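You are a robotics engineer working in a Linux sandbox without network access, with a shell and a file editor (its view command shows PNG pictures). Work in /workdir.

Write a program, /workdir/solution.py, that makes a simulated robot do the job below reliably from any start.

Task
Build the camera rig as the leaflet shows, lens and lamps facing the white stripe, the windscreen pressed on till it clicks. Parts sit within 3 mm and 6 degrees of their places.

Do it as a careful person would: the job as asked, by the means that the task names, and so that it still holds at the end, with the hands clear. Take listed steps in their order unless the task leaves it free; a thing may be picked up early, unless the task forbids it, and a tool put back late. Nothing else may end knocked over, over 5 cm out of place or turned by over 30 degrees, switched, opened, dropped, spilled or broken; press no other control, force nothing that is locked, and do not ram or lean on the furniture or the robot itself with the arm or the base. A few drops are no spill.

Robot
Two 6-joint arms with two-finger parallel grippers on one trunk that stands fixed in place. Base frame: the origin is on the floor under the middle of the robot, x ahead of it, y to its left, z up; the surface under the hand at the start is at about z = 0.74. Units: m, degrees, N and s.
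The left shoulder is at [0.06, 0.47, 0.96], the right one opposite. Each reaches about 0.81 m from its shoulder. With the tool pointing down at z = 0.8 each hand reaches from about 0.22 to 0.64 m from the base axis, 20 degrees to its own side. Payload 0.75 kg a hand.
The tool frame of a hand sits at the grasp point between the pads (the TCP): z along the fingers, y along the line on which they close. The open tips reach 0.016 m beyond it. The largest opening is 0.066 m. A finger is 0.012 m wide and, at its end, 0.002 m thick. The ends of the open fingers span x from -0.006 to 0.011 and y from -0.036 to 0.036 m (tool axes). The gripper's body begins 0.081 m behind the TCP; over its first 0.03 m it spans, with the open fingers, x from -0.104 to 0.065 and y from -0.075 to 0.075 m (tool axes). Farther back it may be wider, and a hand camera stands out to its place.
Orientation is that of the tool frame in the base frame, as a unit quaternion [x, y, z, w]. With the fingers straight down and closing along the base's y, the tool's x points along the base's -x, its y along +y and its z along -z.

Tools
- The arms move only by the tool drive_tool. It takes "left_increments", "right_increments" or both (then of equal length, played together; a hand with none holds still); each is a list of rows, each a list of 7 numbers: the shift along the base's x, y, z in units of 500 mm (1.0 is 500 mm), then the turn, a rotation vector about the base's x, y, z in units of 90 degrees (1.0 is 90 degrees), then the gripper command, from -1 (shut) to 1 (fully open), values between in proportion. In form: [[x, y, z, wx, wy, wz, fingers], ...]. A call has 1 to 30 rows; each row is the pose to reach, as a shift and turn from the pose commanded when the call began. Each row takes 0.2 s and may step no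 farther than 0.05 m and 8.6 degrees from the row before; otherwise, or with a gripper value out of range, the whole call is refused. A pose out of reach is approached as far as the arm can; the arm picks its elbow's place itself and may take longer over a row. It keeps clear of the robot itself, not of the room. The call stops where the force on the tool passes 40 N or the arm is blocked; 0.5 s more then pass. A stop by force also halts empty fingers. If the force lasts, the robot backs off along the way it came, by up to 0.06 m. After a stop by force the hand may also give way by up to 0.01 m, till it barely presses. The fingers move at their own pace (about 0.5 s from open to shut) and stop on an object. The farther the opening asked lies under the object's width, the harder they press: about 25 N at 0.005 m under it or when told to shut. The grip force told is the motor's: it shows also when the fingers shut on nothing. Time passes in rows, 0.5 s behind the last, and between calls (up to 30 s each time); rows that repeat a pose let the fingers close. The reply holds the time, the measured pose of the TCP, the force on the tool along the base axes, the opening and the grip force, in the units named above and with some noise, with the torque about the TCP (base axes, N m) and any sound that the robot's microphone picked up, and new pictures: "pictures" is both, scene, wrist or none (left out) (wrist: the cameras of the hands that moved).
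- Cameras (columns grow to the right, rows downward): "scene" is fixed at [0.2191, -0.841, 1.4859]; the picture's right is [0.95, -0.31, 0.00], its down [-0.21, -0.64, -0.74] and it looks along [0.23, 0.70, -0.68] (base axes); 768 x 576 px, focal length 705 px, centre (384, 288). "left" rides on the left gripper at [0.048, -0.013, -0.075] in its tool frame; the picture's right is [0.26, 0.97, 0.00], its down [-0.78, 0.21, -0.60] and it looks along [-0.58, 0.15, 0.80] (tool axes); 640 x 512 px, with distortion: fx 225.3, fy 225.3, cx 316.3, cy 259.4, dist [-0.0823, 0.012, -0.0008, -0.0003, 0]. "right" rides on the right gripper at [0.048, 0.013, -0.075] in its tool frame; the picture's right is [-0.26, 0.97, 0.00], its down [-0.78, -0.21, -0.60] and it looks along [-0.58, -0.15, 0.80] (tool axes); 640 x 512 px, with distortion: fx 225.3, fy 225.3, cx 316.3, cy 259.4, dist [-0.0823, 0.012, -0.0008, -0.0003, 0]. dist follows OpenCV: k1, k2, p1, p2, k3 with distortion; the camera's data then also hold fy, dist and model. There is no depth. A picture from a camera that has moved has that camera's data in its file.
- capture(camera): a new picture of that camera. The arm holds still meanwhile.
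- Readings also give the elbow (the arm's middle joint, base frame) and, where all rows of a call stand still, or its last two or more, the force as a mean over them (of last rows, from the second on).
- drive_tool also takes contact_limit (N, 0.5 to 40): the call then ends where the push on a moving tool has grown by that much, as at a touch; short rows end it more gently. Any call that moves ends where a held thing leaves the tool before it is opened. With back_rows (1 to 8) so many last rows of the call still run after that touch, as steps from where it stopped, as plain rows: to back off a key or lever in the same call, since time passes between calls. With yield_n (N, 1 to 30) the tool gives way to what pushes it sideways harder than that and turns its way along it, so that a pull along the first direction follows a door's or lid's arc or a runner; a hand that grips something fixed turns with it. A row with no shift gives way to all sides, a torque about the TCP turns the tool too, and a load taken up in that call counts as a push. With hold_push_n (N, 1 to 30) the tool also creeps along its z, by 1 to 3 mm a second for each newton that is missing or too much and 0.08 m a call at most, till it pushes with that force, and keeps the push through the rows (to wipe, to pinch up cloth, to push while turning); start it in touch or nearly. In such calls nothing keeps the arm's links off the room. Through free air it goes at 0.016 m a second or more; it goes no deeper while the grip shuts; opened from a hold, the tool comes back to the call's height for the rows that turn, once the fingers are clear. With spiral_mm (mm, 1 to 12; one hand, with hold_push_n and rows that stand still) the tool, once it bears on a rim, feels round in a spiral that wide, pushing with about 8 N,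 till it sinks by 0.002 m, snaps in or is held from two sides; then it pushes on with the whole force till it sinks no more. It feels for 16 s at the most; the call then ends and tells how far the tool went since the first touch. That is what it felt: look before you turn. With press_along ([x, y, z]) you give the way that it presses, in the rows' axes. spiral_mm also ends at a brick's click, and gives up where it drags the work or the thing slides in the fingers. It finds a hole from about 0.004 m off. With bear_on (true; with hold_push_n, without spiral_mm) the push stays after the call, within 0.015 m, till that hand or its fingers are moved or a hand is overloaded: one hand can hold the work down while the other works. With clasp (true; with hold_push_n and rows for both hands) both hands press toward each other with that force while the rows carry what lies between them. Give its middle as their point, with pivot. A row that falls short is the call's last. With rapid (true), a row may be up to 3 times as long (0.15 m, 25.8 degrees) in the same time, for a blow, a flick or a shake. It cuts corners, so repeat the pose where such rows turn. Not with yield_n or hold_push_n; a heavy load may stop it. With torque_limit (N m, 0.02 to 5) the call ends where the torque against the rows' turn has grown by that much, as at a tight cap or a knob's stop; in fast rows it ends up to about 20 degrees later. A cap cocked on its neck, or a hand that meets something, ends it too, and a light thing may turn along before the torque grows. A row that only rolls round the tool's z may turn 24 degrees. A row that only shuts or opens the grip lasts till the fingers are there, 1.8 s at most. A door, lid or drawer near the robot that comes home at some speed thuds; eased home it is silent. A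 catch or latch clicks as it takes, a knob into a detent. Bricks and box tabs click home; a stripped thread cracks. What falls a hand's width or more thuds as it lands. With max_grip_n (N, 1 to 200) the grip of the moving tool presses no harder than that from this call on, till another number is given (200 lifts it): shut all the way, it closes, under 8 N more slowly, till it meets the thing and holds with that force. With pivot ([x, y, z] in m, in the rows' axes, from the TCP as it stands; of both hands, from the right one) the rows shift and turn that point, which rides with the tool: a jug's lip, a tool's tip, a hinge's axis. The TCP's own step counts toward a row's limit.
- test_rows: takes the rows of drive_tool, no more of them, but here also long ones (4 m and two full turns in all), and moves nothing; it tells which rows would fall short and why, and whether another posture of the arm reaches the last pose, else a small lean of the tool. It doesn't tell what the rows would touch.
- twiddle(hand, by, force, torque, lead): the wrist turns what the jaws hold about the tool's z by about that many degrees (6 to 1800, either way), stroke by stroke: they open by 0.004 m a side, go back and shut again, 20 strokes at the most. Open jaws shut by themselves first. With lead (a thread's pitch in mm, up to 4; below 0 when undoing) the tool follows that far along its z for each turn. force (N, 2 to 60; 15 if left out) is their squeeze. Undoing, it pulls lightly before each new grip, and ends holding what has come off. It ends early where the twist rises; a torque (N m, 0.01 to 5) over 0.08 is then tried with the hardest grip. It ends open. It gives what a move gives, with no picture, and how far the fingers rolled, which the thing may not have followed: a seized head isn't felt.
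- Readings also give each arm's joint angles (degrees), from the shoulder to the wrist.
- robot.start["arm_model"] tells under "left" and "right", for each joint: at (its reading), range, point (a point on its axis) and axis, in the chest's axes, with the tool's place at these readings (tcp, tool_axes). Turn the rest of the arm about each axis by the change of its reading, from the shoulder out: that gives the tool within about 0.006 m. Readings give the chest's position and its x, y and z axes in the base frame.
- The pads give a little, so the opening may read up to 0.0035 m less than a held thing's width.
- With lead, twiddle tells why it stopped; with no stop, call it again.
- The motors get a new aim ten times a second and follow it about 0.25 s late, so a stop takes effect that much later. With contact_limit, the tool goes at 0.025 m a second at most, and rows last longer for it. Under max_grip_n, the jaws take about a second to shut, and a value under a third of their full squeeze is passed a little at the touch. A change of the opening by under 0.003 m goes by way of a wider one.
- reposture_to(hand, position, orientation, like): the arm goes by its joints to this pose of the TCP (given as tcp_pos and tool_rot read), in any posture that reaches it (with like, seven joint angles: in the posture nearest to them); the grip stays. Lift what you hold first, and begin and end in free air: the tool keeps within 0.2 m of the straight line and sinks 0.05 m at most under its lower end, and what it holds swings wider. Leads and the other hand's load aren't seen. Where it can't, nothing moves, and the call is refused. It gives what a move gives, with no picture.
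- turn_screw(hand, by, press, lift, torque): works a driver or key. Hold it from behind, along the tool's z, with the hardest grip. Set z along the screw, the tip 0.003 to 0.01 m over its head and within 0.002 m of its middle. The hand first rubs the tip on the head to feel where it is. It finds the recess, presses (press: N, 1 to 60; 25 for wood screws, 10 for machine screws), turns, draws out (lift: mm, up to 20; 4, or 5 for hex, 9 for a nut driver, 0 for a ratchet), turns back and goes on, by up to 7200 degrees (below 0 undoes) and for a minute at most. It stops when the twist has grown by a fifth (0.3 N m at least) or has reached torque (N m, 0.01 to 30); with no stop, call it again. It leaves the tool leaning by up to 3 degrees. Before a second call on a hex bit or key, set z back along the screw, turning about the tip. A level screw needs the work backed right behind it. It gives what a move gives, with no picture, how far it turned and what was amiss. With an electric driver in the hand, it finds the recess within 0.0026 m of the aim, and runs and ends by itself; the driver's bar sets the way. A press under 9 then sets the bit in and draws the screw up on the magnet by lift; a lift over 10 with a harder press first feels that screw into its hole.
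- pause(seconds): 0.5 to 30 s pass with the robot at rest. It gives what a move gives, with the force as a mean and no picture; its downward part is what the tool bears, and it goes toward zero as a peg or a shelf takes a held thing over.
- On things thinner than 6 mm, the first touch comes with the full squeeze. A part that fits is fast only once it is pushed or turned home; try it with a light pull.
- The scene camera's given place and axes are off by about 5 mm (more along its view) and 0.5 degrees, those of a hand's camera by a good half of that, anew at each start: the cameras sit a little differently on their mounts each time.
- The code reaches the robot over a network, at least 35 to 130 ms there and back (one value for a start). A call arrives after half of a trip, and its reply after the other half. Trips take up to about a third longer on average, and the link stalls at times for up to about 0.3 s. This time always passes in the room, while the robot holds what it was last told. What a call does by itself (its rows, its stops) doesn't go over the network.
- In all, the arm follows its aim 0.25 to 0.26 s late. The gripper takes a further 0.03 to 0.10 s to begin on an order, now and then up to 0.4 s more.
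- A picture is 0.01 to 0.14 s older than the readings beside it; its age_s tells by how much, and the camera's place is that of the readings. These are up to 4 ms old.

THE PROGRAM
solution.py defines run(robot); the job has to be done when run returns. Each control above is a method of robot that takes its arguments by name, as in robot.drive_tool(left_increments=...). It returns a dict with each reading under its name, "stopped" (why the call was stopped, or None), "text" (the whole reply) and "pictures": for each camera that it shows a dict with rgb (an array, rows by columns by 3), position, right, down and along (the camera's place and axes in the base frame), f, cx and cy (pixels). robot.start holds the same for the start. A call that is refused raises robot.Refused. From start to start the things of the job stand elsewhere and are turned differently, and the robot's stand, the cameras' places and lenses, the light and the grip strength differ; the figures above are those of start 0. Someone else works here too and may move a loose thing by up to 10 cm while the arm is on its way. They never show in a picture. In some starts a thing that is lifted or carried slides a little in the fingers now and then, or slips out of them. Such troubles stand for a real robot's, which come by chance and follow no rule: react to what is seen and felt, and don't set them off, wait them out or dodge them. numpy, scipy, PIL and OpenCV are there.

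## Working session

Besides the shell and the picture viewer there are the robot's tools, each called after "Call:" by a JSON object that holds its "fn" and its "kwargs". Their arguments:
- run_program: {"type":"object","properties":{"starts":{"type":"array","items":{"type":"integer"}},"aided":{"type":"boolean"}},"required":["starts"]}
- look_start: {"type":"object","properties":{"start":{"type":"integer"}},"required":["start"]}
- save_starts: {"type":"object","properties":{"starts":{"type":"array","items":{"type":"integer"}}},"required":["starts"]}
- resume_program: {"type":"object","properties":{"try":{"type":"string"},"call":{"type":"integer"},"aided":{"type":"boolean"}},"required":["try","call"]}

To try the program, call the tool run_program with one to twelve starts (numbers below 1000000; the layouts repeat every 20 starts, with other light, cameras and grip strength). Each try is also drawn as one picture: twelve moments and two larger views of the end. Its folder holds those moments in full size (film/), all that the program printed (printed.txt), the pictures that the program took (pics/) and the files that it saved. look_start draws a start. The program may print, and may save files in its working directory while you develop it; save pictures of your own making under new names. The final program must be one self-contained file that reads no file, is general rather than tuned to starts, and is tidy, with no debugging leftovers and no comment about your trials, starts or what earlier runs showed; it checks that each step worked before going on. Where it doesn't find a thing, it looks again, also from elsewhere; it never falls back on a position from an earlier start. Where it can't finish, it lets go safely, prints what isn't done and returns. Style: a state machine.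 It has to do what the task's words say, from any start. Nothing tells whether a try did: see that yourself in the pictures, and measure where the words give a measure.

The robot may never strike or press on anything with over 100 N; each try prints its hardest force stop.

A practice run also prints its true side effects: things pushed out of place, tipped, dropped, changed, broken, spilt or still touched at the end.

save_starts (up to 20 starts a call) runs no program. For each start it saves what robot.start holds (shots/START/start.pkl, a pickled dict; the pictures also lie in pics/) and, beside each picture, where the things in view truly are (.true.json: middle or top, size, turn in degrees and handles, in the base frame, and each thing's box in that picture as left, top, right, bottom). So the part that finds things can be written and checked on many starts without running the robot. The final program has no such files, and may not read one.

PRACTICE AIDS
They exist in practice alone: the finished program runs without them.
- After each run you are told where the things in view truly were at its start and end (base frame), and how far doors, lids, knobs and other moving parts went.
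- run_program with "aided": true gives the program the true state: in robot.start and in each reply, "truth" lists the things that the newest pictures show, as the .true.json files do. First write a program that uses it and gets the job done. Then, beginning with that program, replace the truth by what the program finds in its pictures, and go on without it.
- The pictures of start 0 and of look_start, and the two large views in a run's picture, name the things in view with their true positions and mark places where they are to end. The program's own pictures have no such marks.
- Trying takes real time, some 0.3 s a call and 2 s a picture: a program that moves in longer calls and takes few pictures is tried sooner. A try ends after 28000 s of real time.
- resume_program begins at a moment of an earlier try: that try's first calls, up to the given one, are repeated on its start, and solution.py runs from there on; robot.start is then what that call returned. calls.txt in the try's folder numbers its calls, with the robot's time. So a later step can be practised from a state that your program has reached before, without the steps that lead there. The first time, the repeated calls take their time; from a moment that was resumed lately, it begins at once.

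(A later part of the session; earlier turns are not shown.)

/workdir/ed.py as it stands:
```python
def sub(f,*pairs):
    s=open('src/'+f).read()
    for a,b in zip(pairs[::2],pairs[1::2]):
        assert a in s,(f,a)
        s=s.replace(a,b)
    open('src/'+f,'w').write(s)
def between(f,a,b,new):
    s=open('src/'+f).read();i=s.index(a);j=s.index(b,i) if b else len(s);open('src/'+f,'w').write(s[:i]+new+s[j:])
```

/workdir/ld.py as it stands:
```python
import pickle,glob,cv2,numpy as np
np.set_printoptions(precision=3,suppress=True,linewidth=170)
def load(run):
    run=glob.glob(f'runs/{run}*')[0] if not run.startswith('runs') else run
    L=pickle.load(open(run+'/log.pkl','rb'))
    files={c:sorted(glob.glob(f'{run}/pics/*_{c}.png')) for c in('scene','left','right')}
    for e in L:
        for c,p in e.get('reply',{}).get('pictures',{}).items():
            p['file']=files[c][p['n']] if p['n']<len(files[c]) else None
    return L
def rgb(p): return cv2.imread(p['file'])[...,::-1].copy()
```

```bash
cd /workdir && diff src_023/f_finder.py src/f_finder.py; diff src_023/g_planner.py src/g_planner.py; cat t20.py; cat smoke.py; cat devhooks.py; cat build.py; ls runs | tail -50
```

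```text
6a7,8
> GROUPS = (("base",), ("left rack", "right rack"), ("leaflet",), ("camera", "lamp"),     # the large things first
>           ("riser", "windscreen", "battery"), ("holder", "microphone", "remote"), ("pole", "filter", "drive"))
300,302c302,305
<               for merit, place in places if merit > SURE_LIKENESS]
<     for share, _, place in sorted(offers, key=lambda offer: -offer[0] ** 2 * offer[1]):
<         if share > SURE_FIT and world.lacking(kind) and not overlaps(shape, place, world.of_kind(kind)):
---
>               for merit, place in places if merit > 0.7 * SURE_LIKENESS]
>     for share, merit, place in sorted(offers, key=lambda offer: -offer[0] ** 2 * offer[1]):
>         sure = share > SURE_FIT and share ** 2 * merit > SURE_FIT ** 2 * SURE_LIKENESS
>         if sure and world.lacking(kind) and not overlaps(shape, place, world.of_kind(kind)):
349,350c352,353
< def take_stock(world, views):
<     """Adds what is missing of the set, the large things first."""
---
> def take_stock(world, views, groups=GROUPS):
>     """Adds what is missing of groups of things."""
359,360c362
<     for group in (("left rack", "right rack"), ("leaflet",), ("camera", "lamp"), ("riser", "windscreen", "battery"),
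<                   ("holder", "microphone", "remote"), ("pole", "filter", "drive")):
---
>     for group in groups:
364c366
<         if world.lacking(*group) and group[0] not in ("leaflet", "left rack"):
---
>         if world.lacking(*group) and group[0] in GRIPS:
359c359
<         for i in cheapest_first(guess)[:60]:
---
>         for tried, i in enumerate(cheapest_first(guess)[:180]):
367c367
<             if sum(np.isfinite(way.cost) for way in ways) >= 8:
---
>             if sum(np.isfinite(way.cost) for way in ways) >= (8 if tried < 60 else 1):
"""t20.py LIBFILE RUNS : replays the survey; prints what is lacking and stores the found poses"""
import sys,time,pickle
from rp import *
m=module(sys.argv[1]);res={}
for run in sys.argv[3:]:
    R=Replay(run);job=m.Job(R);t=time.process_time();job.survey()
    res[run]=[(b.kind,b.place()) for b in job.world.bodies]
    print(run[5:],job.world.lacking(),'%.0f s'%(time.process_time()-t),flush=True)
pickle.dump(res,open(sys.argv[2],'wb'))
"""smoke.py RUN lastcall : replays a run's replies into the current solution.py, only to catch exceptions"""
import sys,os,glob
from rp import *
m=module('/workdir/solution.py');R=Replay(glob.glob(f'runs/{sys.argv[1]}*')[0],int(sys.argv[2]))
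for e in R.L:
    for p in e.get('reply',{}).get('pictures',{}).values(): p['file']='/workdir/'+p['file'] if p['file'] else None
os.makedirs('/tmp/smoke',exist_ok=True);os.chdir('/tmp/smoke')
try: m.run(R)
except End: pass
print(''.join(open('trace.txt').readlines()[-3:]))
import pickle, time, traceback
U = np.repeat([1e3, 1 / DEG], 3)
class Logged:
    def __init__(self, robot):
        self._r = robot; self.Refused = robot.Refused; self.start = robot.start; self.log = []; self.count = {}; self._t = time.time()
        self.n = 0; self.clock = 0
        self._add('start', {}, robot.start)
    def _add(self, name, kw, r):
        d = dict(r); d['pictures'] = {}
        for c, p in (r.get('pictures') or {}).items():
            d['pictures'][c] = {k: v for k, v in p.items() if k != 'rgb'}
            d['pictures'][c]['n'] = self.count[c] = self.count.get(c, -1) + 1
            p['n'] = self.count[c]
        self.clock = r.get('clock', self.clock)
        self.log.append(dict(call=name, kw=kw, reply=d, t=time.time() - self._t))
    def __getattr__(self, name):
        def f(**kw):
            self.n += 1
            try: r = getattr(self._r, name)(**kw)
            except self.Refused as e:
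                self.log.append(dict(call=name, kw=kw, refused=str(e))); raise
            self._add(name, kw, r); return r
        return f
def f1(v): return ' '.join('%.1f' % x for x in v)
STOP_AFTER = None; MAX_CLOCK = 1500; TRACE = []
def hook(job, robot):
    def note(*a): TRACE.append('%d %.0f ' % (robot.n, robot.clock) + ' '.join(map(str, a)))
    for st in State:
        n = st.name.lower()
        if hasattr(job, n):
            def wrapped(f=getattr(job, n), n=n):
                if robot.clock > MAX_CLOCK or STOP_AFTER in job.built and n == 'choose': return State.DONE
                try: r = f()
                except Setback as e: note('SETBACK', n, e); raise
                if n == 'choose' and job.part: note('==', job.step.name, job.part.kind, job.way.hand, 'cost %.1f' % job.way.cost, 'seats' if job.way.seats else 'stop', 'lean %.0f>%.0f' % tuple(np.arccos(-(T @ job.way.tool)[2, 2]) / DEG for T in (job.part.place(), job.way.target)), 'w %.0f' % (job.way.width * 1e3))
                else: note(n, '->', r.name)
                return r
            setattr(job, n, wrapped)
    def status():
        if job.part is None or job.part not in job.world.bodies or not job.way: return ''
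        if job.holding and job.way.seats and norm(job.miss()[:3]) < .1: return 'miss ' + f1(job.miss() * U)
        if job.holding: return 'inhand ' + f1(gap(job.part.T, inv(job.way.tool)) * U)
        if job.step and job.part.parent is job.built.get(job.step.host, 0): return 'seat ' + f1(job.miss() * U)
        return 'tool ' + f1(gap(inv(job.part.place() @ job.way.tool) @ job.hand.place(), np.eye(4)) * U)
    play = job.driver.play
    def played(commands, look=False, **kw):
        import sys
        try: r = play(commands, look, **kw)
        finally: robot.log[-1]['lead'] = {n: (a.lead.copy(), a.play.copy()) for n, a in job.driver.arms.items()}
        snd = ['sound ' + r['heard']] if r.get('heard') else []
        note(' ', sys._getframe(2 if DROP else 1).f_code.co_name, max(map(len, commands.values())), status(), '| F', f1(r[job.name + '_ft_force']), 'w %.1f' % (r[job.name + '_width'] * 1e3), *snd)
        return r
    job.driver.play = played
    see = job.see
    def seen(reply, *a, **kw):
        v = see(reply, *a, **kw)
        note('    see', job.name[0] + str(reply['pictures'][job.name].get('n')), status(), '|', ' '.join('%s%d' % (b.kind[:3], 100 * s) for b, s in v.shares.items() if b is job.part or s < .4 or job.step and b is job.built.get(job.step.host)))
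        if ON_SEE: ON_SEE(job, v, robot)
        return v
    job.see = seen
    if DROP: dropper(job, robot, note)
    add = job.world.add
    def added(kind, T, *a, **kw):
        b = add(kind, T, *a, **kw)
        if job.step: note('ADD', kind, f1(b.middle() * 1e3), 'up %.2f' % b.place()[2, 2])
        return b
    job.world.add = added if not ON_SEE else add
    rng = np.random.default_rng(int(abs(robot.start['right_tcp_pos'][0]) * 1e4 + abs(robot.start['pictures']['scene']['position'][0]) * 1e6))
    if rng.random() < SHIFT:
        when = [STEPS[int(rng.integers(0, 9))].name]; approach = job.approach
        def shifting():
            if job.step.name in when and 'base' in job.built:
                when.clear(); a = rng.uniform(0, 6.28); d = rng.uniform(.02, .07); base = job.built['base']
                base.T = nudge(base.T, np.r_[d * np.cos(a), d * np.sin(a), 0, 0, 0, rng.normal() * .1]); note('SETBACK', 'x', 'SHIFT base', f1(np.r_[d * np.cos(a), d * np.sin(a)] * 1e3)); print('SHIFT at', job.step.name)
            return approach()
        job.approach = shifting
def dropper(job, robot, note):
    import sys
    rng = np.random.default_rng(int(abs(robot.start['left_tcp_pos'][0]) * 1e4 + abs(robot.start['pictures']['scene']['position'][0]) * 1e6))
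    todo = [s.name for s in STEPS if (rng.random() < DROP if isinstance(DROP, float) else s.name in DROP or s.kind in DROP)] * TIMES
    play = job.driver.play
    def played(commands, look=False, **kw):
        callers = [sys._getframe(i).f_code.co_name for i in range(1, 6)]
        if job.holding and job.step.name in todo and 'carry' in callers and list(commands) == [job.name]:
            todo.remove(job.step.name); arm = job.driver.arms[job.name]; path = commands[job.name]
            k = int(rng.integers(1, min(len(path), 24) + 1)); path = path[np.arange(k + 6).clip(0, min(k, len(path) - 1))]
            rows = arm.rows(path)
            for r in rows[k - 1:k + 2]: r[6] = min(2 * (job.held_width + .008) / FULL_OPENING - 1, 1)
            reply = robot.drive_tool(pictures='none', **{job.name + '_increments': rows}); job.world.read(reply)
            arm.lead, arm.play = np.zeros((2, 6)); note('DROP', job.part.kind, f1(job.part.middle() * 1e3), reply.get('heard'))
            raise Setback('DROP')
        return play(commands, look, **kw)
    job.driver.play = played
    finish = job.finish; skipped = {s.name for s in STEPS if ONLY and s.kind not in ONLY}
    Job.next_step = property(lambda self: next((s for s in STEPS if s.name not in self.built and s.name not in skipped), None))
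    def finished():
        if job.step is None or job.holding: return finish()
        gone = {job.step.name}
        for s in STEPS:
            if s.name in gone or s.host in gone: gone.add(s.name); skipped.add(s.name)
        STOCK[job.step.kind] -= bool(job.world.lacking(job.step.kind))
        note('SETBACK', 'x', 'GIVEN UP', *gone); print('GIVEN UP', job.step.name)
        return State.CHOOSE
    job.finish = finished
SHIFT = 0; ON_SEE = None; DROP = None; TIMES = 1; ONLY = None
def run(robot):
    robot = Logged(robot)
    job = Job(robot); hook(job, robot)
    try: job.run()
    except Exception: print(traceback.format_exc()[-900:])
    finally:
        print('clock %.0f calls %d real %.0f cpu %.0f mem %d' % (robot.clock, robot.n, time.time() - robot._t, time.process_time(), __import__('resource').getrusage(0).ru_maxrss // 1024), dict((k.name if k else k, v) for k, v in job.setbacks.items() if v))
        pickle.dump(robot.log, open('log.pkl', 'wb')); open('trace.txt', 'w').write('\n'.join(TRACE) + '\n')
    return job
_print = print
def print(*a):
    if not str(a[0]).endswith('DROP'): _print(*(str(x)[:900 if 'Traceback' in str(x) else 200 if str(x)[0] == '{' else 70] for x in a))
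"""build.py [dev] : concatenates src/*.py into lib.py (importable) and solution.py"""
import glob,sys
def source(): return ''.join(open(f).read() for f in sorted(glob.glob('/workdir/src/[a-z]_*.py')))
if __name__=='__main__':
    s=source(); open('/workdir/lib.py','w').write(s)
    if len(sys.argv)>1:
        if sys.argv[1]=='dev': s+='\n\n'+open('/workdir/devhooks.py').read()+'\n'+'\n'.join(sys.argv[2:])+'\n'
        open('/workdir/solution.py','w').write(s)
019_start155
019_start157
020_start145
020_start146
020_start149
020_start160
020_start161
020_start163
020_start167
020_start172
020_start174
020_start176
020_start178
020_start179
021_start200
021_start201
021_start202
021_start203
021_start204
021_start205
021_start206
021_start207
021_start208
021_start209
021_start210
021_start211
022_start212
022_start213
022_start214
022_start215
022_start216
022_start217
022_start218
022_start219
022_start222
022_start223
022_start224
022_start231
023_start240
023_start241
023_start242
023_start243
023_start244
023_start246
023_start247
023_start248
023_start249
023_start250
023_start253
023_start257
```

```bash
cd /workdir && export OMP_NUM_THREADS=1 OPENBLAS_NUM_THREADS=1 && python build.py dev "MAX_CLOCK=2000" && timeout 560 python t20.py lib.py /tmp/t20_e23.pkl runs/022_start212 runs/022_start213 runs/022_start218 runs/021_start201 runs/021_start205 runs/021_start207 runs/021_start203 runs/023_start247
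```

```text
022_start212 {} 25 s
022_start213 {} 22 s
022_start218 {} 18 s
021_start201 {} 19 s
021_start205 {} 21 s
021_start207 {} 21 s
021_start203 {'lamp': 1} 23 s
023_start247 {} 19 s
```

```bash
cd /workdir && cat src/g_planner.py
```

```text
# ---------------------------------------------------------------- the leaflet's steps

@dataclass(frozen=True)
class Step:
    name: str
    kind: str
    host: str           # the step whose part takes this one, or the base
    foot: tuple         # where the part's foot ends on the host, in mm
    depth: float        # how far it slides into or over the host, in mm

    @property
    def seat(self):
        return pose(p=np.array(self.foot) * MM)


def both_sides(kind, host, foot, depth):
    return [Step(f"{side} {kind}", kind, host if host == "base" else f"{side} {host}",
                 (sign * foot[0], *foot[1:]), depth) for side, sign in (("left", -1), ("right", 1))]


STEPS = [
    Step("riser", "riser", "base", (0, 0, 14), 8),
    Step("remote", "remote", "base", (85, -30, 8), 14),
    Step("camera", "camera", "riser", (0, 0, 26), 10),
    Step("drive", "drive", "camera", (-40, 0, 44), 22),
    Step("camera battery", "battery", "camera", (36, 0, 36), 30),
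    Step("holder", "holder", "camera", (-3, 0, 56), 10),
    Step("microphone", "microphone", "holder", (0, 0, 17), 17),
    Step("windscreen", "windscreen", "microphone", (0, 0, 40), 24),
    *both_sides("pole", "base", (135, 0, 6), 16),
    *both_sides("lamp", "pole", (0, 0, 70), 15),
    *both_sides("battery", "lamp", (0, 5, 44), 30),
    *both_sides("filter", "lamp", (0, -11.5, 26), 48)]


# ---------------------------------------------------------------- grasps

FULL_OPENING = 0.066

# Where the pads may take a part: the axis they close along, its width there, and points (x, y, z, cost), in mm.
GRIPS = {
    "riser": (("y", 38, [(0, 0, 19, 0)]), ("x", 50, [(0, 0, 19, 0)]), ("z", 36, [(0, 0, 18, 4)])),
    "remote": (("x", 28, [(0, 0, 40, 0), (0, 0, 28, 0.5), (0, 0, 12, 4)]), ("y", 14, [(0, 0, 24, 2.5), (0, 0, 10, 4)]),
               ("z", 56, [(0, 0, 28, 5)])),
    "camera": (("y", 42, [(side * x, 0, z, cost) for side in (1, -1) for x, z, cost in
                          ((36, 53, 1.2), (42, 53, 2.2), (36, 15, 4), (47, 33, 5))]),
               ("x", 50, [(0, -38, 35, 4)]), ("z", 50, [(0, -38, 35, 4)])),
    "drive": (("y", 10, [(0, 0, 34, 0), (0, 0, 12, 3)]), ("x", 22, [(0, 0, 34, 0), (0, 0, 12, 3)]),
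              ("z", 44, [(0, 0, 22, 4)])),
    "battery": (("y", 15, [(0, 0, 41, 0), (0, 0, 24, 3), (0, 0, 9, 4)]),
                ("x", 33, [(0, 0, 41, 0), (0, 0, 24, 3), (0, 0, 9, 4)]), ("z", 48, [(0, 0, 24, 4)])),
    "holder": (("y", 28, [(0, 0, 25, 0)]), ("y", 18, [(0, 0, 6, 4)])),
    "microphone": (("y", 20, [(0, 0, 42, 0), (0, 0, 55, 2), (0, 0, 26, 3), (0, 0, 9, 4)]),),
    "windscreen": (("y", 36, [(0, 0, 19, 0)]),),
    "pole": (("y", 16, [(0, 0, 58, 0), (0, 0, 75, 2), (0, 0, 36, 2), (0, 0, 12, 4)]),),
    "lamp": (("y", 36, [(0, 0, 55, 0), (-22, 0, 55, 1.5), (22, 0, 55, 1.5), (-28, 0, 32, 3), (28, 0, 32, 3)]),
             ("x", 31, [(0, 0, 8, 3)]), ("y", 31, [(0, 0, 6, 4)]), ("z", 56, [(-28, 0, 46, 3), (28, 0, 46, 3)])),
    "filter": (("x", 29.5, [(0, 0, 64, 0), (0, 1.2, 63, 1), (0, -1.2, 63, 1)]), ("y", 6, [(0, 0, 65, 0)]),
               ("y", 3, [(x, 0, z, 4) for x, z in ((-27, 46), (27, 46), (-27, 8), (27, 8), (0, 8))]),
               ("z", 54, [(x, y, 27, 4) for x in (-26, 26) for y in (-1.5, 1.5)]))}
CLOSING = {"x": rot_z(np.pi / 2), "y": np.eye(3), "z": rot_x(np.pi / 2)}
SHALLOW = ((0, 0), (3, 0.3), (6, 0.6), (8, 1.8), (10, 3))   # by how much the pads may stay short, and the cost


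@dataclass
class Grasps:
    """Poses of the tool in a part's frame, with the part's width there and a cost."""
    tools: np.ndarray
    widths: np.ndarray
    costs: np.ndarray

    def __getitem__(self, index):
        return Grasps(self.tools[index], self.widths[index], self.costs[index])

    def costing(self, more):
        """Those that stay possible with more costs, the cheapest first."""
        costs = self.costs + more
        return Grasps(self.tools, self.widths, costs)[cheapest_first(costs)]

    def clear_of(self, shape):
        """Those where nothing but the pads meets the part."""
        centres, radii = hand_spheres(self.widths + 4 * MM)
        room = np.min([(box_distance(apply(backed(self.tools, back), centres), shape.boxes) - radii).min(1)
                       for back in (0, 8 * MM, 20 * MM)], 0)
        return self[(room > 1.5 * MM) & (self.widths < FULL_OPENING - 8 * MM)]

    def skewed(self, axis, angle):
        """The grasps turned off the part's faces to either side; they are good for a short way only."""
        pads = pose(p=apply(self.tools, PAD[None])[:, 0])
        tools = np.concatenate([pads @ pose(turn(axis * side)) @ inv(pads) @ self.tools for side in (angle, -angle)])
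        widths = self.widths / np.cos(angle) + 25 * MM * np.tan(angle)
        return Grasps(tools, np.tile(widths, 2), np.tile(self.costs, 2) + angle / (10 * DEG))


def cheapest_first(costs):
    """The indices of the finite costs, in their order."""
    return np.argsort(costs)[:np.isfinite(costs).sum()]


def box_distance(points, boxes):
    return np.min([norm((np.abs(points - box.mean(0)) - (box[1] - box[0]) / 2).clip(0)) for box in boxes], 0)


@functools.lru_cache(None)
def grasps_of(kind):
    rows = []
    for axis, width, points in GRIPS[kind]:
        for lean, flip in itertools.product(range(-180, 180, 10), (0, 180)):
            R = CLOSING[axis] @ aimed(0, lean * DEG) @ rot_z(flip * DEG)
            rows += [(pose(R, np.array(point) * MM - R @ (PAD + short * MM * UP)), width * MM, cost + more)
                     for *point, cost in points for short, more in SHALLOW]
    return Grasps(*map(np.array, zip(*rows))).clear_of(SHAPES[kind])


def turned_alike(shape, place):
    """All poses that look like the given one."""
    count = shape.symmetry or 24
    return place[..., None, :, :] @ pose(rot_z(np.arange(count) * 2 * np.pi / count))


# ---------------------------------------------------------------- planning

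AMPLE = 25 * MM         # clearances beyond this are all alike
STANDOFF = 55 * MM      # from where a grasp is looked at, along the fingers
HOVER = 25 * MM         # from where a seat is looked at, over its mouth
LIFT = 45 * MM
OPEN_BY = 14 * MM       # how much wider than a part the fingers come to it
LET_GO_BY = 7 * MM
STOP_COST = 4.0         # what a stop on the table counts against an awkward grasp
PEDESTAL = np.array([[-0.1, -0.09, -0.13], [0.09, 0.09, 0.05]])


@dataclass
class Way:
    """How a part gets to its seat, or to a stop on the table."""
    cost: float
    hand: str
    tool: np.ndarray
    width: float
    target: np.ndarray
    seats: bool


def first(ways):
    return next(filter(None, ways), None)


def cheapest(ways):
    return min((way for way in ways if way and np.isfinite(way.cost)), key=lambda way: way.cost, default=None)


def lean_cost(tools):
    lean = np.arccos(-tools[..., 2, 2].clip(-1, 1))
    return np.where(lean < 75 * DEG, (lean / (55 * DEG)) ** 2, np.inf)


def steady_rests(shape):
    """The ways in which a part may be left on the table."""
    size = np.diff(shape.bounds, axis=0)[0]
    extents = [np.abs(rest[:3, :3]) @ size for rest in shape.rests()]
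    return [rest for rest, (x, y, z) in zip(shape.rests(), extents) if min(x, y) > 0.15 * z]


def crowding_cost(room, margin):
    return np.where(room < margin, np.inf, 2 * (1 - room / (8 * MM)).clip(0) ** 2)


class Planner:
    """Keeps a margin from the things and from those foreseen; from the table that margin less a grace."""

    def __init__(self, world, foreseen=(), margin=2 * MM, grace=1.5 * MM):
        self.world, self.foreseen, self.margin, self.grace = world, list(foreseen), margin, grace
        self.ground = np.zeros((0, 2))
        self.fixtures = [PLATFORM] + [PEDESTAL + hand.chain.shoulder for hand in world.hands.values()]

    def clearance(self, centres, radii, but=()):
        """For each row of spheres, its distance from the table, the robot's stand and the things."""
        points, radii = centres.reshape(-1, 3), np.broadcast_to(radii, centres.shape[:-1]).ravel()
        room = np.minimum(points[:, 2] - TABLE_Z + self.grace - radii, AMPLE)
        near = points[:, 0] < 0.25
        room[near] = np.minimum(room[near], box_distance(points[near], self.fixtures) - radii[near])
        for body in self.world.bodies + self.foreseen:
            if body not in but:
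                near = norm(points - body.middle()) < radii + body.shape.radius + AMPLE
                distance = box_distance(apply(inv(body.place()), points[near]), body.shape.boxes)
                room[near] = np.minimum(room[near], distance - radii[near])
        return room.reshape(centres.shape[:-1]).min(-1)

    def arm_clearance(self, name, tools, q, openings, but=()):
        centres, radii = hand_spheres(openings)
        elbow, wrist = self.world.hands[name].chain.frames(q)[:2]
        forearm = wrist[:, None] + (elbow - wrist)[:, None] * np.array([[0.15], [0.3], [0.45], [0.6]])
        return self.clearance(np.concatenate([apply(tools, centres), forearm], 1), np.r_[radii, [0.04] * 4], but)

    def posture_cost(self, name, tools):
        """How awkward the poses are for an arm, and their joint readings."""
        hand = self.world.hands[name]
        q = hand.reading_for(tools)
        leeway = hand.chain.leeway(q)
        stretch = (52 * DEG - q[..., 2]).clip(0) / (16 * DEG)
        cost = (lean_cost(tools) + 1.5 * (1 - leeway / (25 * DEG)).clip(0) ** 2 + stretch ** 2
                + 0.3 * (q[..., 5] / np.pi) ** 2 + 0.3 * (q[..., 3] / (np.pi / 2)) ** 2)
        return np.where(leeway > 0, cost, np.inf), q

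    def appraise(self, name, part, place, grasps, open_by, rise):
        """What it costs to take or leave the part at a place, for each grasp and each pose that looks alike."""
        tools = turned_alike(part.shape, place) @ grasps.tools[:, None]
        shape, widths = tools.shape[:2], np.repeat(grasps.widths, tools.shape[1])
        tools = tools.reshape(-1, 4, 4)
        opened = np.minimum(widths + open_by, FULL_OPENING)
        ways = ((tools, opened), (backed(tools, 20 * MM), opened), (backed(tools, STANDOFF), opened),
                (shifted(tools, rise / 2 * UP), widths), (shifted(tools, rise * UP), widths))
        cost, room = self.posture_cost(name, tools)[0], np.full(len(tools), AMPLE)
        for poses, openings in ways:
            for live in in_batches(np.flatnonzero(np.isfinite(cost))):
                posture, q = self.posture_cost(name, poses[live])
                cost[live] = np.maximum(cost[live], posture)
                live, q = live[np.isfinite(posture)], q[np.isfinite(posture)]
                if len(live):
                    clearance = self.arm_clearance(name, poses[live], q, openings[live], [part])
                    room[live] = np.minimum(room[live], clearance)
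            cost[room < self.margin] = np.inf
        return (cost + crowding_cost(room, self.margin)).reshape(shape)

    def at_seat(self, name, part, seat, grasps, step):
        """The cost of seating; more where the camera looks along the part or up at it, or a like grasp has failed."""
        eye = (grasps.tools @ self.world.cameras[name].T)[:, :3, 3]
        slant = np.arctan2(norm(eye[:, :2]), eye[:, 2])
        cost = 2 * (1 - slant / (22 * DEG)).clip(0) + ((slant - 55 * DEG) / (20 * DEG)).clip(0)
        for kind, tool, width in self.world.botched:
            alike = (grasps.tools[:, 2, :3] @ tool[2, :3] > np.cos(25 * DEG)) & (np.abs(grasps.widths - width) < 4 * MM)
            cost += 3 * alike * (kind == part.kind)
        return self.appraise(name, part, seat, grasps, LET_GO_BY, step.depth * MM + HOVER) + cost[:, None]

    def takeable(self, part, grasps):
        """For each hand, those of the grasps that it can take the part in."""
        starts = {}
        for name in HANDS:
            costs = self.appraise(name, part, part.place(), grasps, OPEN_BY, LIFT)
            alike = turned_alike(part.shape, np.eye(4))[costs.argmin(1)]
            starts[name] = Grasps(alike @ grasps.tools, grasps.widths, grasps.costs).costing(costs.min(1))
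        return starts

    def skewed_starts(self, part):
        """Grasps off the part's faces, the least skewed first."""
        for angle in (8 * DEG, 16 * DEG, 25 * DEG):
            yield self.takeable(part, grasps_of(part.kind).skewed(part.place()[2, :3], angle).clear_of(part.shape))

    def pick(self, part, seat, step):
        """The best way to take up a part, with its further way in view; None if there is none."""
        stops = (self.stop(part, starts, seat, step) for starts in self.skewed_starts(part))
        return self.onward(part, self.takeable(part, grasps_of(part.kind)), seat, step) or first(stops)

    def shift(self, part):
        """A way to let a part that can't be laid down properly tip over on a free spot; None if there is none."""
        spots, crowding = self.free_spots(part)
        if not len(spots):
            return None
        attitude = pose(part.place()[:3, :3], -part.place()[:3, :3] @ part.shape.centre)
        lowest = apply(attitude, box_corners(np.array(part.shape.bounds)))[:, 2].min()
        rng = self.world.rng
        some, rise = rng.integers(len(spots), size=1000), rng.uniform(1 * MM, 25 * MM, 1000)
        places = pose(rot_z(rng.uniform(0, 2 * np.pi, 1000)), spots[some] + np.outer(rise - lowest, UP)) @ attitude
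        options = itertools.chain([self.takeable(part, grasps_of(part.kind))], self.skewed_starts(part))
        options = ({name: grasps[:60] for name, grasps in starts.items() if len(grasps.costs)} for starts in options)
        return first(self.best_stop(part, places, 3 * crowding[some] + 100 * rise, starts, {})
                     for starts in options if starts)

    def rescue(self, part, base):
        """A way to a stop on the table for a part that can't be reached once the rig has grown; else None."""
        step = next(step for step in reversed(STEPS) if step.kind == part.kind)
        places = {"base": base.place()}
        for other in STEPS:
            places[other.name] = places[other.host] @ other.seat
        rig = [Body(other.kind, places[other.name]) for other in STEPS[:STEPS.index(step)]]
        later = Planner(self.world, rig)
        if any(len(grasps.costs) for grasps in later.takeable(part, grasps_of(part.kind)).values()):
            return None
        options = itertools.chain([self.takeable(part, grasps_of(part.kind))], self.skewed_starts(part))
        return first(later.stop(part, starts, places[step.name], step) for starts in options)

    def onward(self, part, starts, seat, step):
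        """The best way for a part in one of the given grasps: to its seat, or else to a stop on the table."""
        ways = []
        for name, grasps in starts.items():
            if len(grasps.costs):
                costs = self.at_seat(name, part, seat, grasps, step) + grasps.costs[:, None]
                g, k = np.unravel_index(costs.argmin(), costs.shape)
                ways.append(Way(costs[g, k], name, grasps.tools[g], grasps.widths[g],
                                turned_alike(part.shape, seat)[k], True))
        least = min((grasps.costs[0] for grasps in starts.values() if len(grasps.costs)), default=np.inf)
        if min((way.cost for way in ways), default=np.inf) > least + STOP_COST + 2:
            ways.append(self.stop(part, starts, seat, step))
        return cheapest(ways)

    def free_spots(self, part):
        """Points of the table with room for the part, within the ground that things have stood on, and a cost."""
        corners = [apply(body.place(), box_corners(np.array(body.shape.bounds)))[:, :2]
                   for body in self.world.bodies if body.kind != "leaflet" and body.parent is None]
        hull = ConvexHull(np.concatenate([self.ground, *corners]))
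        self.ground = hull.points[hull.vertices]
        spots = table_grid(0.27, 0.66, -0.42, 0.43, 0.02).reshape(-1, 3)
        spots = spots[(spots[:, :2] @ hull.equations[:, :2].T + hull.equations[:, 2]).max(1) < -0.015]
        room = np.min([box_distance(apply(inv(body.place()), spots + 15 * MM * UP), [np.array(body.shape.bounds)])
                       for body in self.world.bodies if body is not part], 0)
        room -= norm(np.diff(part.shape.bounds, axis=0)[0, :2]) / 2
        return spots[room > 6 * MM], 2 * (1 - room[room > 6 * MM] / (30 * MM)).clip(0)

    def on_bare_table(self, shape, rest, grasps):
        """What the grasps cost for a part that rests with nothing around it, within easy reach."""
        tools = turned_alike(shape, rest) @ grasps.tools[:, None]
        centres, radii = hand_spheres(grasps.widths + OPEN_BY)
        room = ((centres[:, None] @ tools[..., 2, :3, None])[..., 0] - radii).min(2) + tools[..., 2, 3]
        return (lean_cost(tools) + crowding_cost(room + self.grace, self.margin)).min(1) + 0.5 * (rest[2, 2] < 0.7)

    def suited(self, shape, rest, offers):
        """The least cost for a part that rests in a given way, and each hand's best grasps for that."""
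        least, best = np.inf, {}
        for name, grasps in offers.items():
            costs = grasps.costs + self.on_bare_table(shape, rest, grasps)
            if np.isfinite(costs).any():
                least, best[name] = min(least, costs.min()), grasps[cheapest_first(costs)[:60]]
        return least, best

    def stop(self, part, starts, seat, step):
        """The best way by stops on the table, where the part is taken anew; None if there is none."""
        shape, grasps, (spots, crowding) = part.shape, grasps_of(part.kind), self.free_spots(part)
        if not (len(spots) and any(len(start.costs) for start in starts.values())):
            return None
        rests = steady_rests(shape)
        at_rest = np.array([self.on_bare_table(shape, rest, grasps) for rest in rests])
        to_go = np.array([self.at_seat(name, part, seat, grasps, step).min(1) for name in HANDS])
        for _ in range(2):
            from_rest = (at_rest + grasps.costs + to_go.min(0)).min(1, keepdims=True)
            to_go = np.minimum(to_go, 1.5 * STOP_COST + (at_rest + from_rest).min(0))
        ends = {name: grasps.costing(costs) for name, costs in zip(HANDS, to_go)}
        options = [(rest, *self.suited(shape, rest, starts), *self.suited(shape, rest, ends)) for rest in rests]
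        yaws, best = np.arange(0, 360 / (shape.symmetry or 1), 20) * DEG, None
        for rest, there, arriving, onward, leaving in sorted(options, key=lambda option: option[1] + option[3]):
            if there + onward + STOP_COST + 3 < (best.cost if best else np.inf):
                places = (pose(rot_z(yaws), spots[:, None]) @ rest).reshape(-1, 4, 4)
                some = self.world.rng.permutation(len(places))[:4000 // (shape.symmetry or 12)]
                way = self.best_stop(part, places[some], crowding[some // len(yaws)], arriving, leaving)
                best = cheapest([best, way])
        return best

    def best_stop(self, part, places, crowding, starts, ends):
        def rough(name, grasps):
            _, distinct = np.unique(grasps.tools[:, :3, :3].reshape(-1, 9).round(2), axis=0, return_index=True)
            grasps = grasps[np.sort(distinct)[:12]]
            alike = turned_alike(part.shape, places)
            return np.min([self.posture_cost(name, alike @ tool)[0].min(1) + cost
                           for tool, cost in zip(grasps.tools, grasps.costs)], 0)

        guess = crowding + sum(np.min([rough(*item) for item in side.items()], 0) for side in (starts, ends) if side)
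        ways = []
        for tried, i in enumerate(cheapest_first(guess)[:180]):
            later = min(((self.appraise(name, part, places[i], grasps, OPEN_BY, LIFT) + grasps.costs[:, None]).min()
                         for name, grasps in ends.items()), default=10 * STOP_COST)
            for name, grasps in starts.items() if np.isfinite(later) else ():
                costs = self.appraise(name, part, places[i], grasps, LET_GO_BY, HOVER) + grasps.costs[:, None]
                g, k = np.unravel_index(costs.argmin(), costs.shape)
                ways.append(Way(costs[g, k] + later + crowding[i] + STOP_COST, name, grasps.tools[g],
                                grasps.widths[g], turned_alike(part.shape, places[i])[k], False))
            if sum(np.isfinite(way.cost) for way in ways) >= (8 if tried < 60 else 1):
                break
        return cheapest(ways)

    def lookout(self, point, earlier=()):
        """A hand and joint readings from which its camera has a point in view, away from the earlier eyes."""
        turns = np.array([aimed(heading * DEG, tilt * DEG) @ rot_z((heading - spin) * DEG) for heading, tilt, spin in
                          itertools.product(range(-180, 180, 30), (10, 25, 40), range(-90, 91, 45))])
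        tools = np.concatenate([pose(turns, point - turns @ [0, 0, distance]) for distance in (0.14, 0.18, 0.23)])
        offers = []
        for name in HANDS:
            cost, q = self.posture_cost(name, tools)
            live = np.flatnonzero(np.isfinite(cost))
            live = live[self.arm_clearance(name, tools[live], q[live], FULL_OPENING) >= AMPLE] if len(live) else live
            eyes = (tools[live] @ self.world.cameras[name].T)[:, :3, 3]
            cost = cost[live] + 10 * norm(eyes - point) + 0.3 * norm(q[live] - self.world.hands[name].q)
            for eye in earlier:
                cost += 5 * (1 - norm(eyes - eye) / 0.2).clip(0)
            if len(live):
                offers.append((cost.min(), name, q[live[cost.argmin()]]))
        return min(offers, key=lambda offer: offer[0])[1:] if offers else None

    def route(self, name, goal, opening, held=None):
        """Joint waypoints from where the arm is to the goal that keep clear of everything; None if there are none."""
        hand = self.world.hands[name]

        def room(q):
            tools = hand.true_pose(q)
            arm = self.arm_clearance(name, tools, q, opening, [held])
            if held is None:
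                return arm
            corners = np.concatenate([box_corners(box) for box in held.shape.boxes])
            corners = np.r_[corners, (corners[:, None] + corners).reshape(-1, 3)[::3] / 2]
            return np.minimum(arm, self.clearance(apply(tools @ held.T, corners), 0, [held]))

        def raised(q, height):
            up = hand.reading_for(shifted(hand.true_pose(q), height * UP))
            return up if hand.chain.leeway(up) > 0 else q - [0, height / 0.5, 0, 0, 0, 0]

        ends, best = room(np.array([hand.q, goal])), (1 * MM, None)
        for lift_a, lift_b in sorted(itertools.product((0, 0.04, 0.09, 0.15, 0.22), repeat=2), key=sum):
            points = [hand.q] + [raised(hand.q, lift_a)] * (lift_a > 0) + [raised(goal, lift_b)] * (lift_b > 0) + [goal]
            q = resample(hand.chain, points, 0.25)
            tcp = hand.chain.forward(q)[:, :3, 3]
            excused = AMPLE - (ends + 0.3 * norm(tcp[:, None] - tcp[[0, -1]])).min(1)
            least = (room(q) + excused.clip(0)).min()
            if least > best[0]:
                best = least, points[1:]
            if least > 0.75 * AMPLE:
                break
        return best[1]


def resample(chain, points, pace):
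    """Joint vectors along the waypoints, so close that each step is at most `pace` of what a row may take."""
    path = [points[0]]
        fine = np.linspace(a, b, 41)
        T = chain.forward(fine)
        angles = Rotation.from_matrix(T[1:, :3, :3] @ np.swapaxes(T[:-1, :3, :3], 1, 2)).magnitude()
        steps = np.maximum(norm(np.diff(T[:, :3, 3], axis=0)) / 0.05, angles / (8.6 * DEG))
        length = np.r_[0, np.cumsum(np.maximum(steps, np.abs(b - a).max() / 40 / (12 * DEG)) + 1e-9)]
        marks = np.linspace(0, length[-1], int(np.ceil(length[-1] / pace)) + 1)[1:]
        path += list(a + np.outer(np.interp(marks, length, np.linspace(0, 1, 41)), b - a))
```

```bash
cd /workdir && grep -E "ADD|==|SETBACK|search|survey" runs/021_start203/trace.txt | cut -c1-110 | head -14; echo; grep -E "ADD|==|SETBACK|search|survey" runs/021_start207/trace.txt | cut -c1-110 | head -6; cat rp.py
```

```text
6 16 survey -> CHOOSE
6 16 == riser riser right cost 1.2 seats lean 10>10 w 38
24 81 == remote remote right cost 0.2 seats lean 0>0 w 28
37 111 == camera camera right cost 1.3 seats lean 0>0 w 42
62 159 == drive drive right cost 1.6 seats lean 20>20 w 10
82 196 == camera battery battery right cost 1.0 seats lean 0>0 w 15
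107 239 == holder holder right cost 0.6 seats lean 10>10 w 28
120 265 == microphone microphone left cost 0.7 seats lean 30>30 w 20
139 303 == windscreen windscreen right cost 0.2 seats lean 10>10 w 36
158 345 == left pole pole left cost 0.2 seats lean 9>10 w 16
172 378 == right pole pole right cost 0.1 seats lean 10>10 w 16
199 421 == left lamp lamp right cost 4.4 stop lean 0>0 w 36
200 426 SETBACK approach the part lies the other way round
200 426 == left lamp lamp right cost 4.3 stop lean 0>0 w 36

6 16 survey -> CHOOSE
6 16 == riser lamp right cost 9.5 stop lean 50>50 w 36
22 90 == riser lamp left cost 9.8 stop lean 30>30 w 40
37 135 == riser riser left cost 1.4 seats lean 10>10 w 38
62 185 == remote remote right cost 0.4 seats lean 10>10 w 28
76 217 == camera camera left cost 1.3 seats lean 10>10 w 42
"""rp.py RUN [pics like r18 l3 ...] : replays the run with ITS program (runs/RUN/prog.py), pickles (world, view) at each picture to /tmp/snap/RUN/<pic>.pkl"""
import sys,os,glob,pickle,importlib.util,copy,numpy as np
from ld import load,rgb
class End(BaseException): pass
class Replay:
    class Refused(Exception): pass
    def __init__(s,run,last=10**6): s.L=load(run);s.i=0;s.last=last;s.start=s.get()
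    def get(s):
        if s.i>=len(s.L) or s.i>s.last: raise End
        e=s.L[s.i];s.i+=1
        if 'refused' in e: raise s.Refused(e['refused'])
        r=dict(e['reply']);r['pictures']={c:dict(p,rgb=rgb(p)) for c,p in r['pictures'].items()};return r
    def __getattr__(s,name): return lambda **kw: s.get()
def module(path):
    spec=importlib.util.spec_from_file_location('lib',path);m=importlib.util.module_from_spec(spec);sys.modules['lib']=m;spec.loader.exec_module(m);return m
def dump(job,v,path):
    maps,im=v.maps,v.image;v.maps={};shapes={}
    for b in set(job.world.bodies)|set(v.shares): shapes[b]=b.shape;b.shape=None
    pickle.dump(dict(world=job.world,view=v,part=job.part,step=job.step,way=job.way,built=job.built,name=job.name),open(path,'wb'))
    for b,s in shapes.items(): b.shape=s
    v.maps=maps
if __name__=='__main__':
    run=glob.glob(f'runs/{sys.argv[1]}*')[0];m=module(run+'/prog.py');out='/tmp/snap/'+sys.argv[1];os.makedirs(out,exist_ok=True)
    R=Replay(run,*map(int,sys.argv[2:]))
    m.ON_SEE=lambda job,v,robot: dump(job,v,'%s/%s%d.pkl'%(out,job.name[0],robot.count[job.name]))
    os.chdir(out)
    for e in R.L:
        for p in e.get('reply',{}).get('pictures',{}).values(): p['file']='/workdir/'+p['file'] if p['file'] else None
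    try: m.run(R)
    except End: pass
```

```bash
cd /workdir && export OMP_NUM_THREADS=1 OPENBLAS_NUM_THREADS=1 && grep -E "ADD|==|SETBACK|search|survey" runs/021_start203/trace.txt | cut -c1-110 | tail -16; cat runs/021_start203/printed.txt | head; cat src_021/[a-z]_*.py > /tmp/lib021.py; timeout 200 python t20.py /tmp/lib021.py /tmp/t20_021.pkl runs/021_start203; cat src_023/[a-z]_*.py > /tmp/lib023.py; timeout 200 python t20.py /tmp/lib023.py /tmp/t20_023.pkl runs/021_start203
```

```text
200 426 == left lamp lamp right cost 4.3 stop lean 0>0 w 36
212 453 == left lamp lamp left cost 0.3 seats lean 10>10 w 36
232 494 search -> CHOOSE
232 494 SETBACK choose no way to take the part
250 589 search -> CHOOSE
250 589 SETBACK choose no way to take the part
263 669 search -> CHOOSE
263 669 SETBACK choose no way to take the part
266 687 search -> CHOOSE
266 687 == right lamp lamp left cost 4.2 stop lean 10>10 w 36
278 722 == right lamp lamp right cost 0.1 seats lean 10>10 w 36
297 764 == left battery battery left cost 1.5 seats lean 20>20 w 33
323 807 == right battery battery left cost 5.0 stop lean 0>0 w 33
334 834 == right battery battery right cost 1.0 seats lean 0>0 w 15
350 867 == left filter filter left cost 1.4 seats lean 12>10 w 30
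368 906 == right filter filter right cost 0.9 seats lean 8>10 w 30
left lamp: the part lies the other way round
right lamp: no way to take the part
right lamp: no way to take the part
right lamp: no way to take the part
The rig is built.
clock 944 calls 386 real 1874 cpu 309 mem 295 {'left lamp': 2, 'right lamp': 7, 'right battery': 1}
021_start203 {'lamp': 1} 20 s
021_start203 {'lamp': 1} 23 s
```

```bash
cd /workdir && export OMP_NUM_THREADS=1 OPENBLAS_NUM_THREADS=1 && grep -E "ADD|==|SETBACK|search|survey" runs/022_start223/trace.txt | cut -c1-110 | head -8; grep -E "ADD|==|SETBACK|search|survey" runs/023_start243/trace.txt | cut -c1-110 | head -8; cat e21.py | head -80; ls runs/021_start203/pics | head -20; ls shots | head -30
```

```text
6 18 survey -> SEARCH
6 18 search -> CHOOSE
6 18 == riser riser right cost 1.2 seats lean 10>10 w 38
23 82 == remote remote right cost 0.2 seats lean 10>10 w 28
41 114 == camera camera right cost 1.3 seats lean 0>1 w 42
58 155 == drive drive right cost 1.6 seats lean 20>20 w 10
79 192 == camera battery battery right cost 1.0 seats lean 0>0 w 15
100 231 == holder holder right cost 0.6 seats lean 10>10 w 28
6 16 survey -> SEARCH
9 46 ADD lamp 281.9 424.9 777.0 up 1.00
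10 51 search -> CHOOSE
10 51 == riser riser right cost 1.2 seats lean 10>10 w 38
29 104 == remote remote right cost 0.2 seats lean 10>10 w 28
42 136 == camera camera right cost 1.3 seats lean 0>1 w 42
55 170 == drive drive right cost 1.6 seats lean 20>20 w 10
70 205 == camera battery battery right cost 1.0 seats lean 0>0 w 15
from ed import *
sub('c_view.py','''            table = rgb[self.cells(self.project(table[self.sees(table)]))]
            table = table if len(table) > 100 else rgb[self.sight == 255][::50]
            table = table[table.std(1) < 0.12 * table.mean(1)]
''','''            samples = rgb[self.cells(self.project(table[self.sees(table)]))], rgb[self.sight == 255][::50]
            dim = 0.5 * np.percentile(samples[1].mean(1), 95)
            table, anywhere = (some[(some.mean(1) > dim) & (some.std(1) < 0.15 * some.mean(1))] for some in samples)
            table = table if len(table) > 100 else anywhere
''')
sub('f_finder.py','''    """Adds a thing to the world if the views confirm its edges. Gives the body or None."""
    place = T if parent is None else parent.place() @ T
    if mean_share(world, views, SHAPES[kind], place) < needed:
''','''    """Adds a thing to the world if it is over the table and the views confirm its edges. Gives the body or None."""
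    place = T if parent is None else parent.place() @ T
    nearest = apply(place, box_corners(np.array(SHAPES[kind].bounds)))[:, 0].min()
    if nearest < TABLE_AREA[0] - 15 * MM or mean_share(world, views, SHAPES[kind], place) < needed:
''')
sub('i_job.py','''for y in (0.0, 0.22, -0.22, 0.44, -0.44)''','''for y in (0.44, 0.22, 0.0, -0.22, -0.44)''',
'''        """Looks at a point once more, and adds the missing things that the last views show."""''',
'''        """Looks at a point once more, and adds the missing things that the last views show and a new one bears out."""''',
'''        self.unchecked += [part for part in self.loose() if part not in known]
''','''        for part in self.loose():
            if part not in known and part in self.world.bodies and self.absent(part):
                self.world.remove(part)
        self.unchecked += [part for part in self.loose() if part not in known]
''','''        self.unchecked = self.loose()
        return State.CHOOSE
''','''        self.unchecked, self.step = self.loose(), self.next_step
        return State.SEARCH
''')
000_left.json
000_left.png
000_right.json
000_right.png
000_scene.json
000_scene.png
001_left.json
001_left.png
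001_right.json
001_right.png
003_scene.json
003_scene.png
004_left.json
004_left.png
004_right.json
004_right.png
005_left.json
005_left.png
005_right.json
005_right.png
0
1
10
11
12
13
14
15
16
17
18
19
2
3
4
5
6
7
8
9
```

```bash
cd /workdir && export OMP_NUM_THREADS=1 OPENBLAS_NUM_THREADS=1 && (time timeout 500 python smoke.py 022_start216 120) 2>&1 | tail -12
```

```text
clock 318 calls 121 real 119 cpu 119 mem 305 {}
119 317 insert -> PRESS_HOME
120 318   slide 2 miss 0.8 0.6 0.5 -0.1 -0.1 0.0 | F 1.1 0.4 1.4 w 18.5
120 318 press_home -> CHECK


real	2m0.678s
user	1m58.777s
sys	0m0.754s
```

```bash
cd /workdir && python build.py dev "MAX_CLOCK=2200" "DROP=0.2" "SHIFT=0.4" && tail -4 solution.py && cp -r src src_024
```

```text
MAX_CLOCK=2200
DROP=0.2
SHIFT=0.4
```

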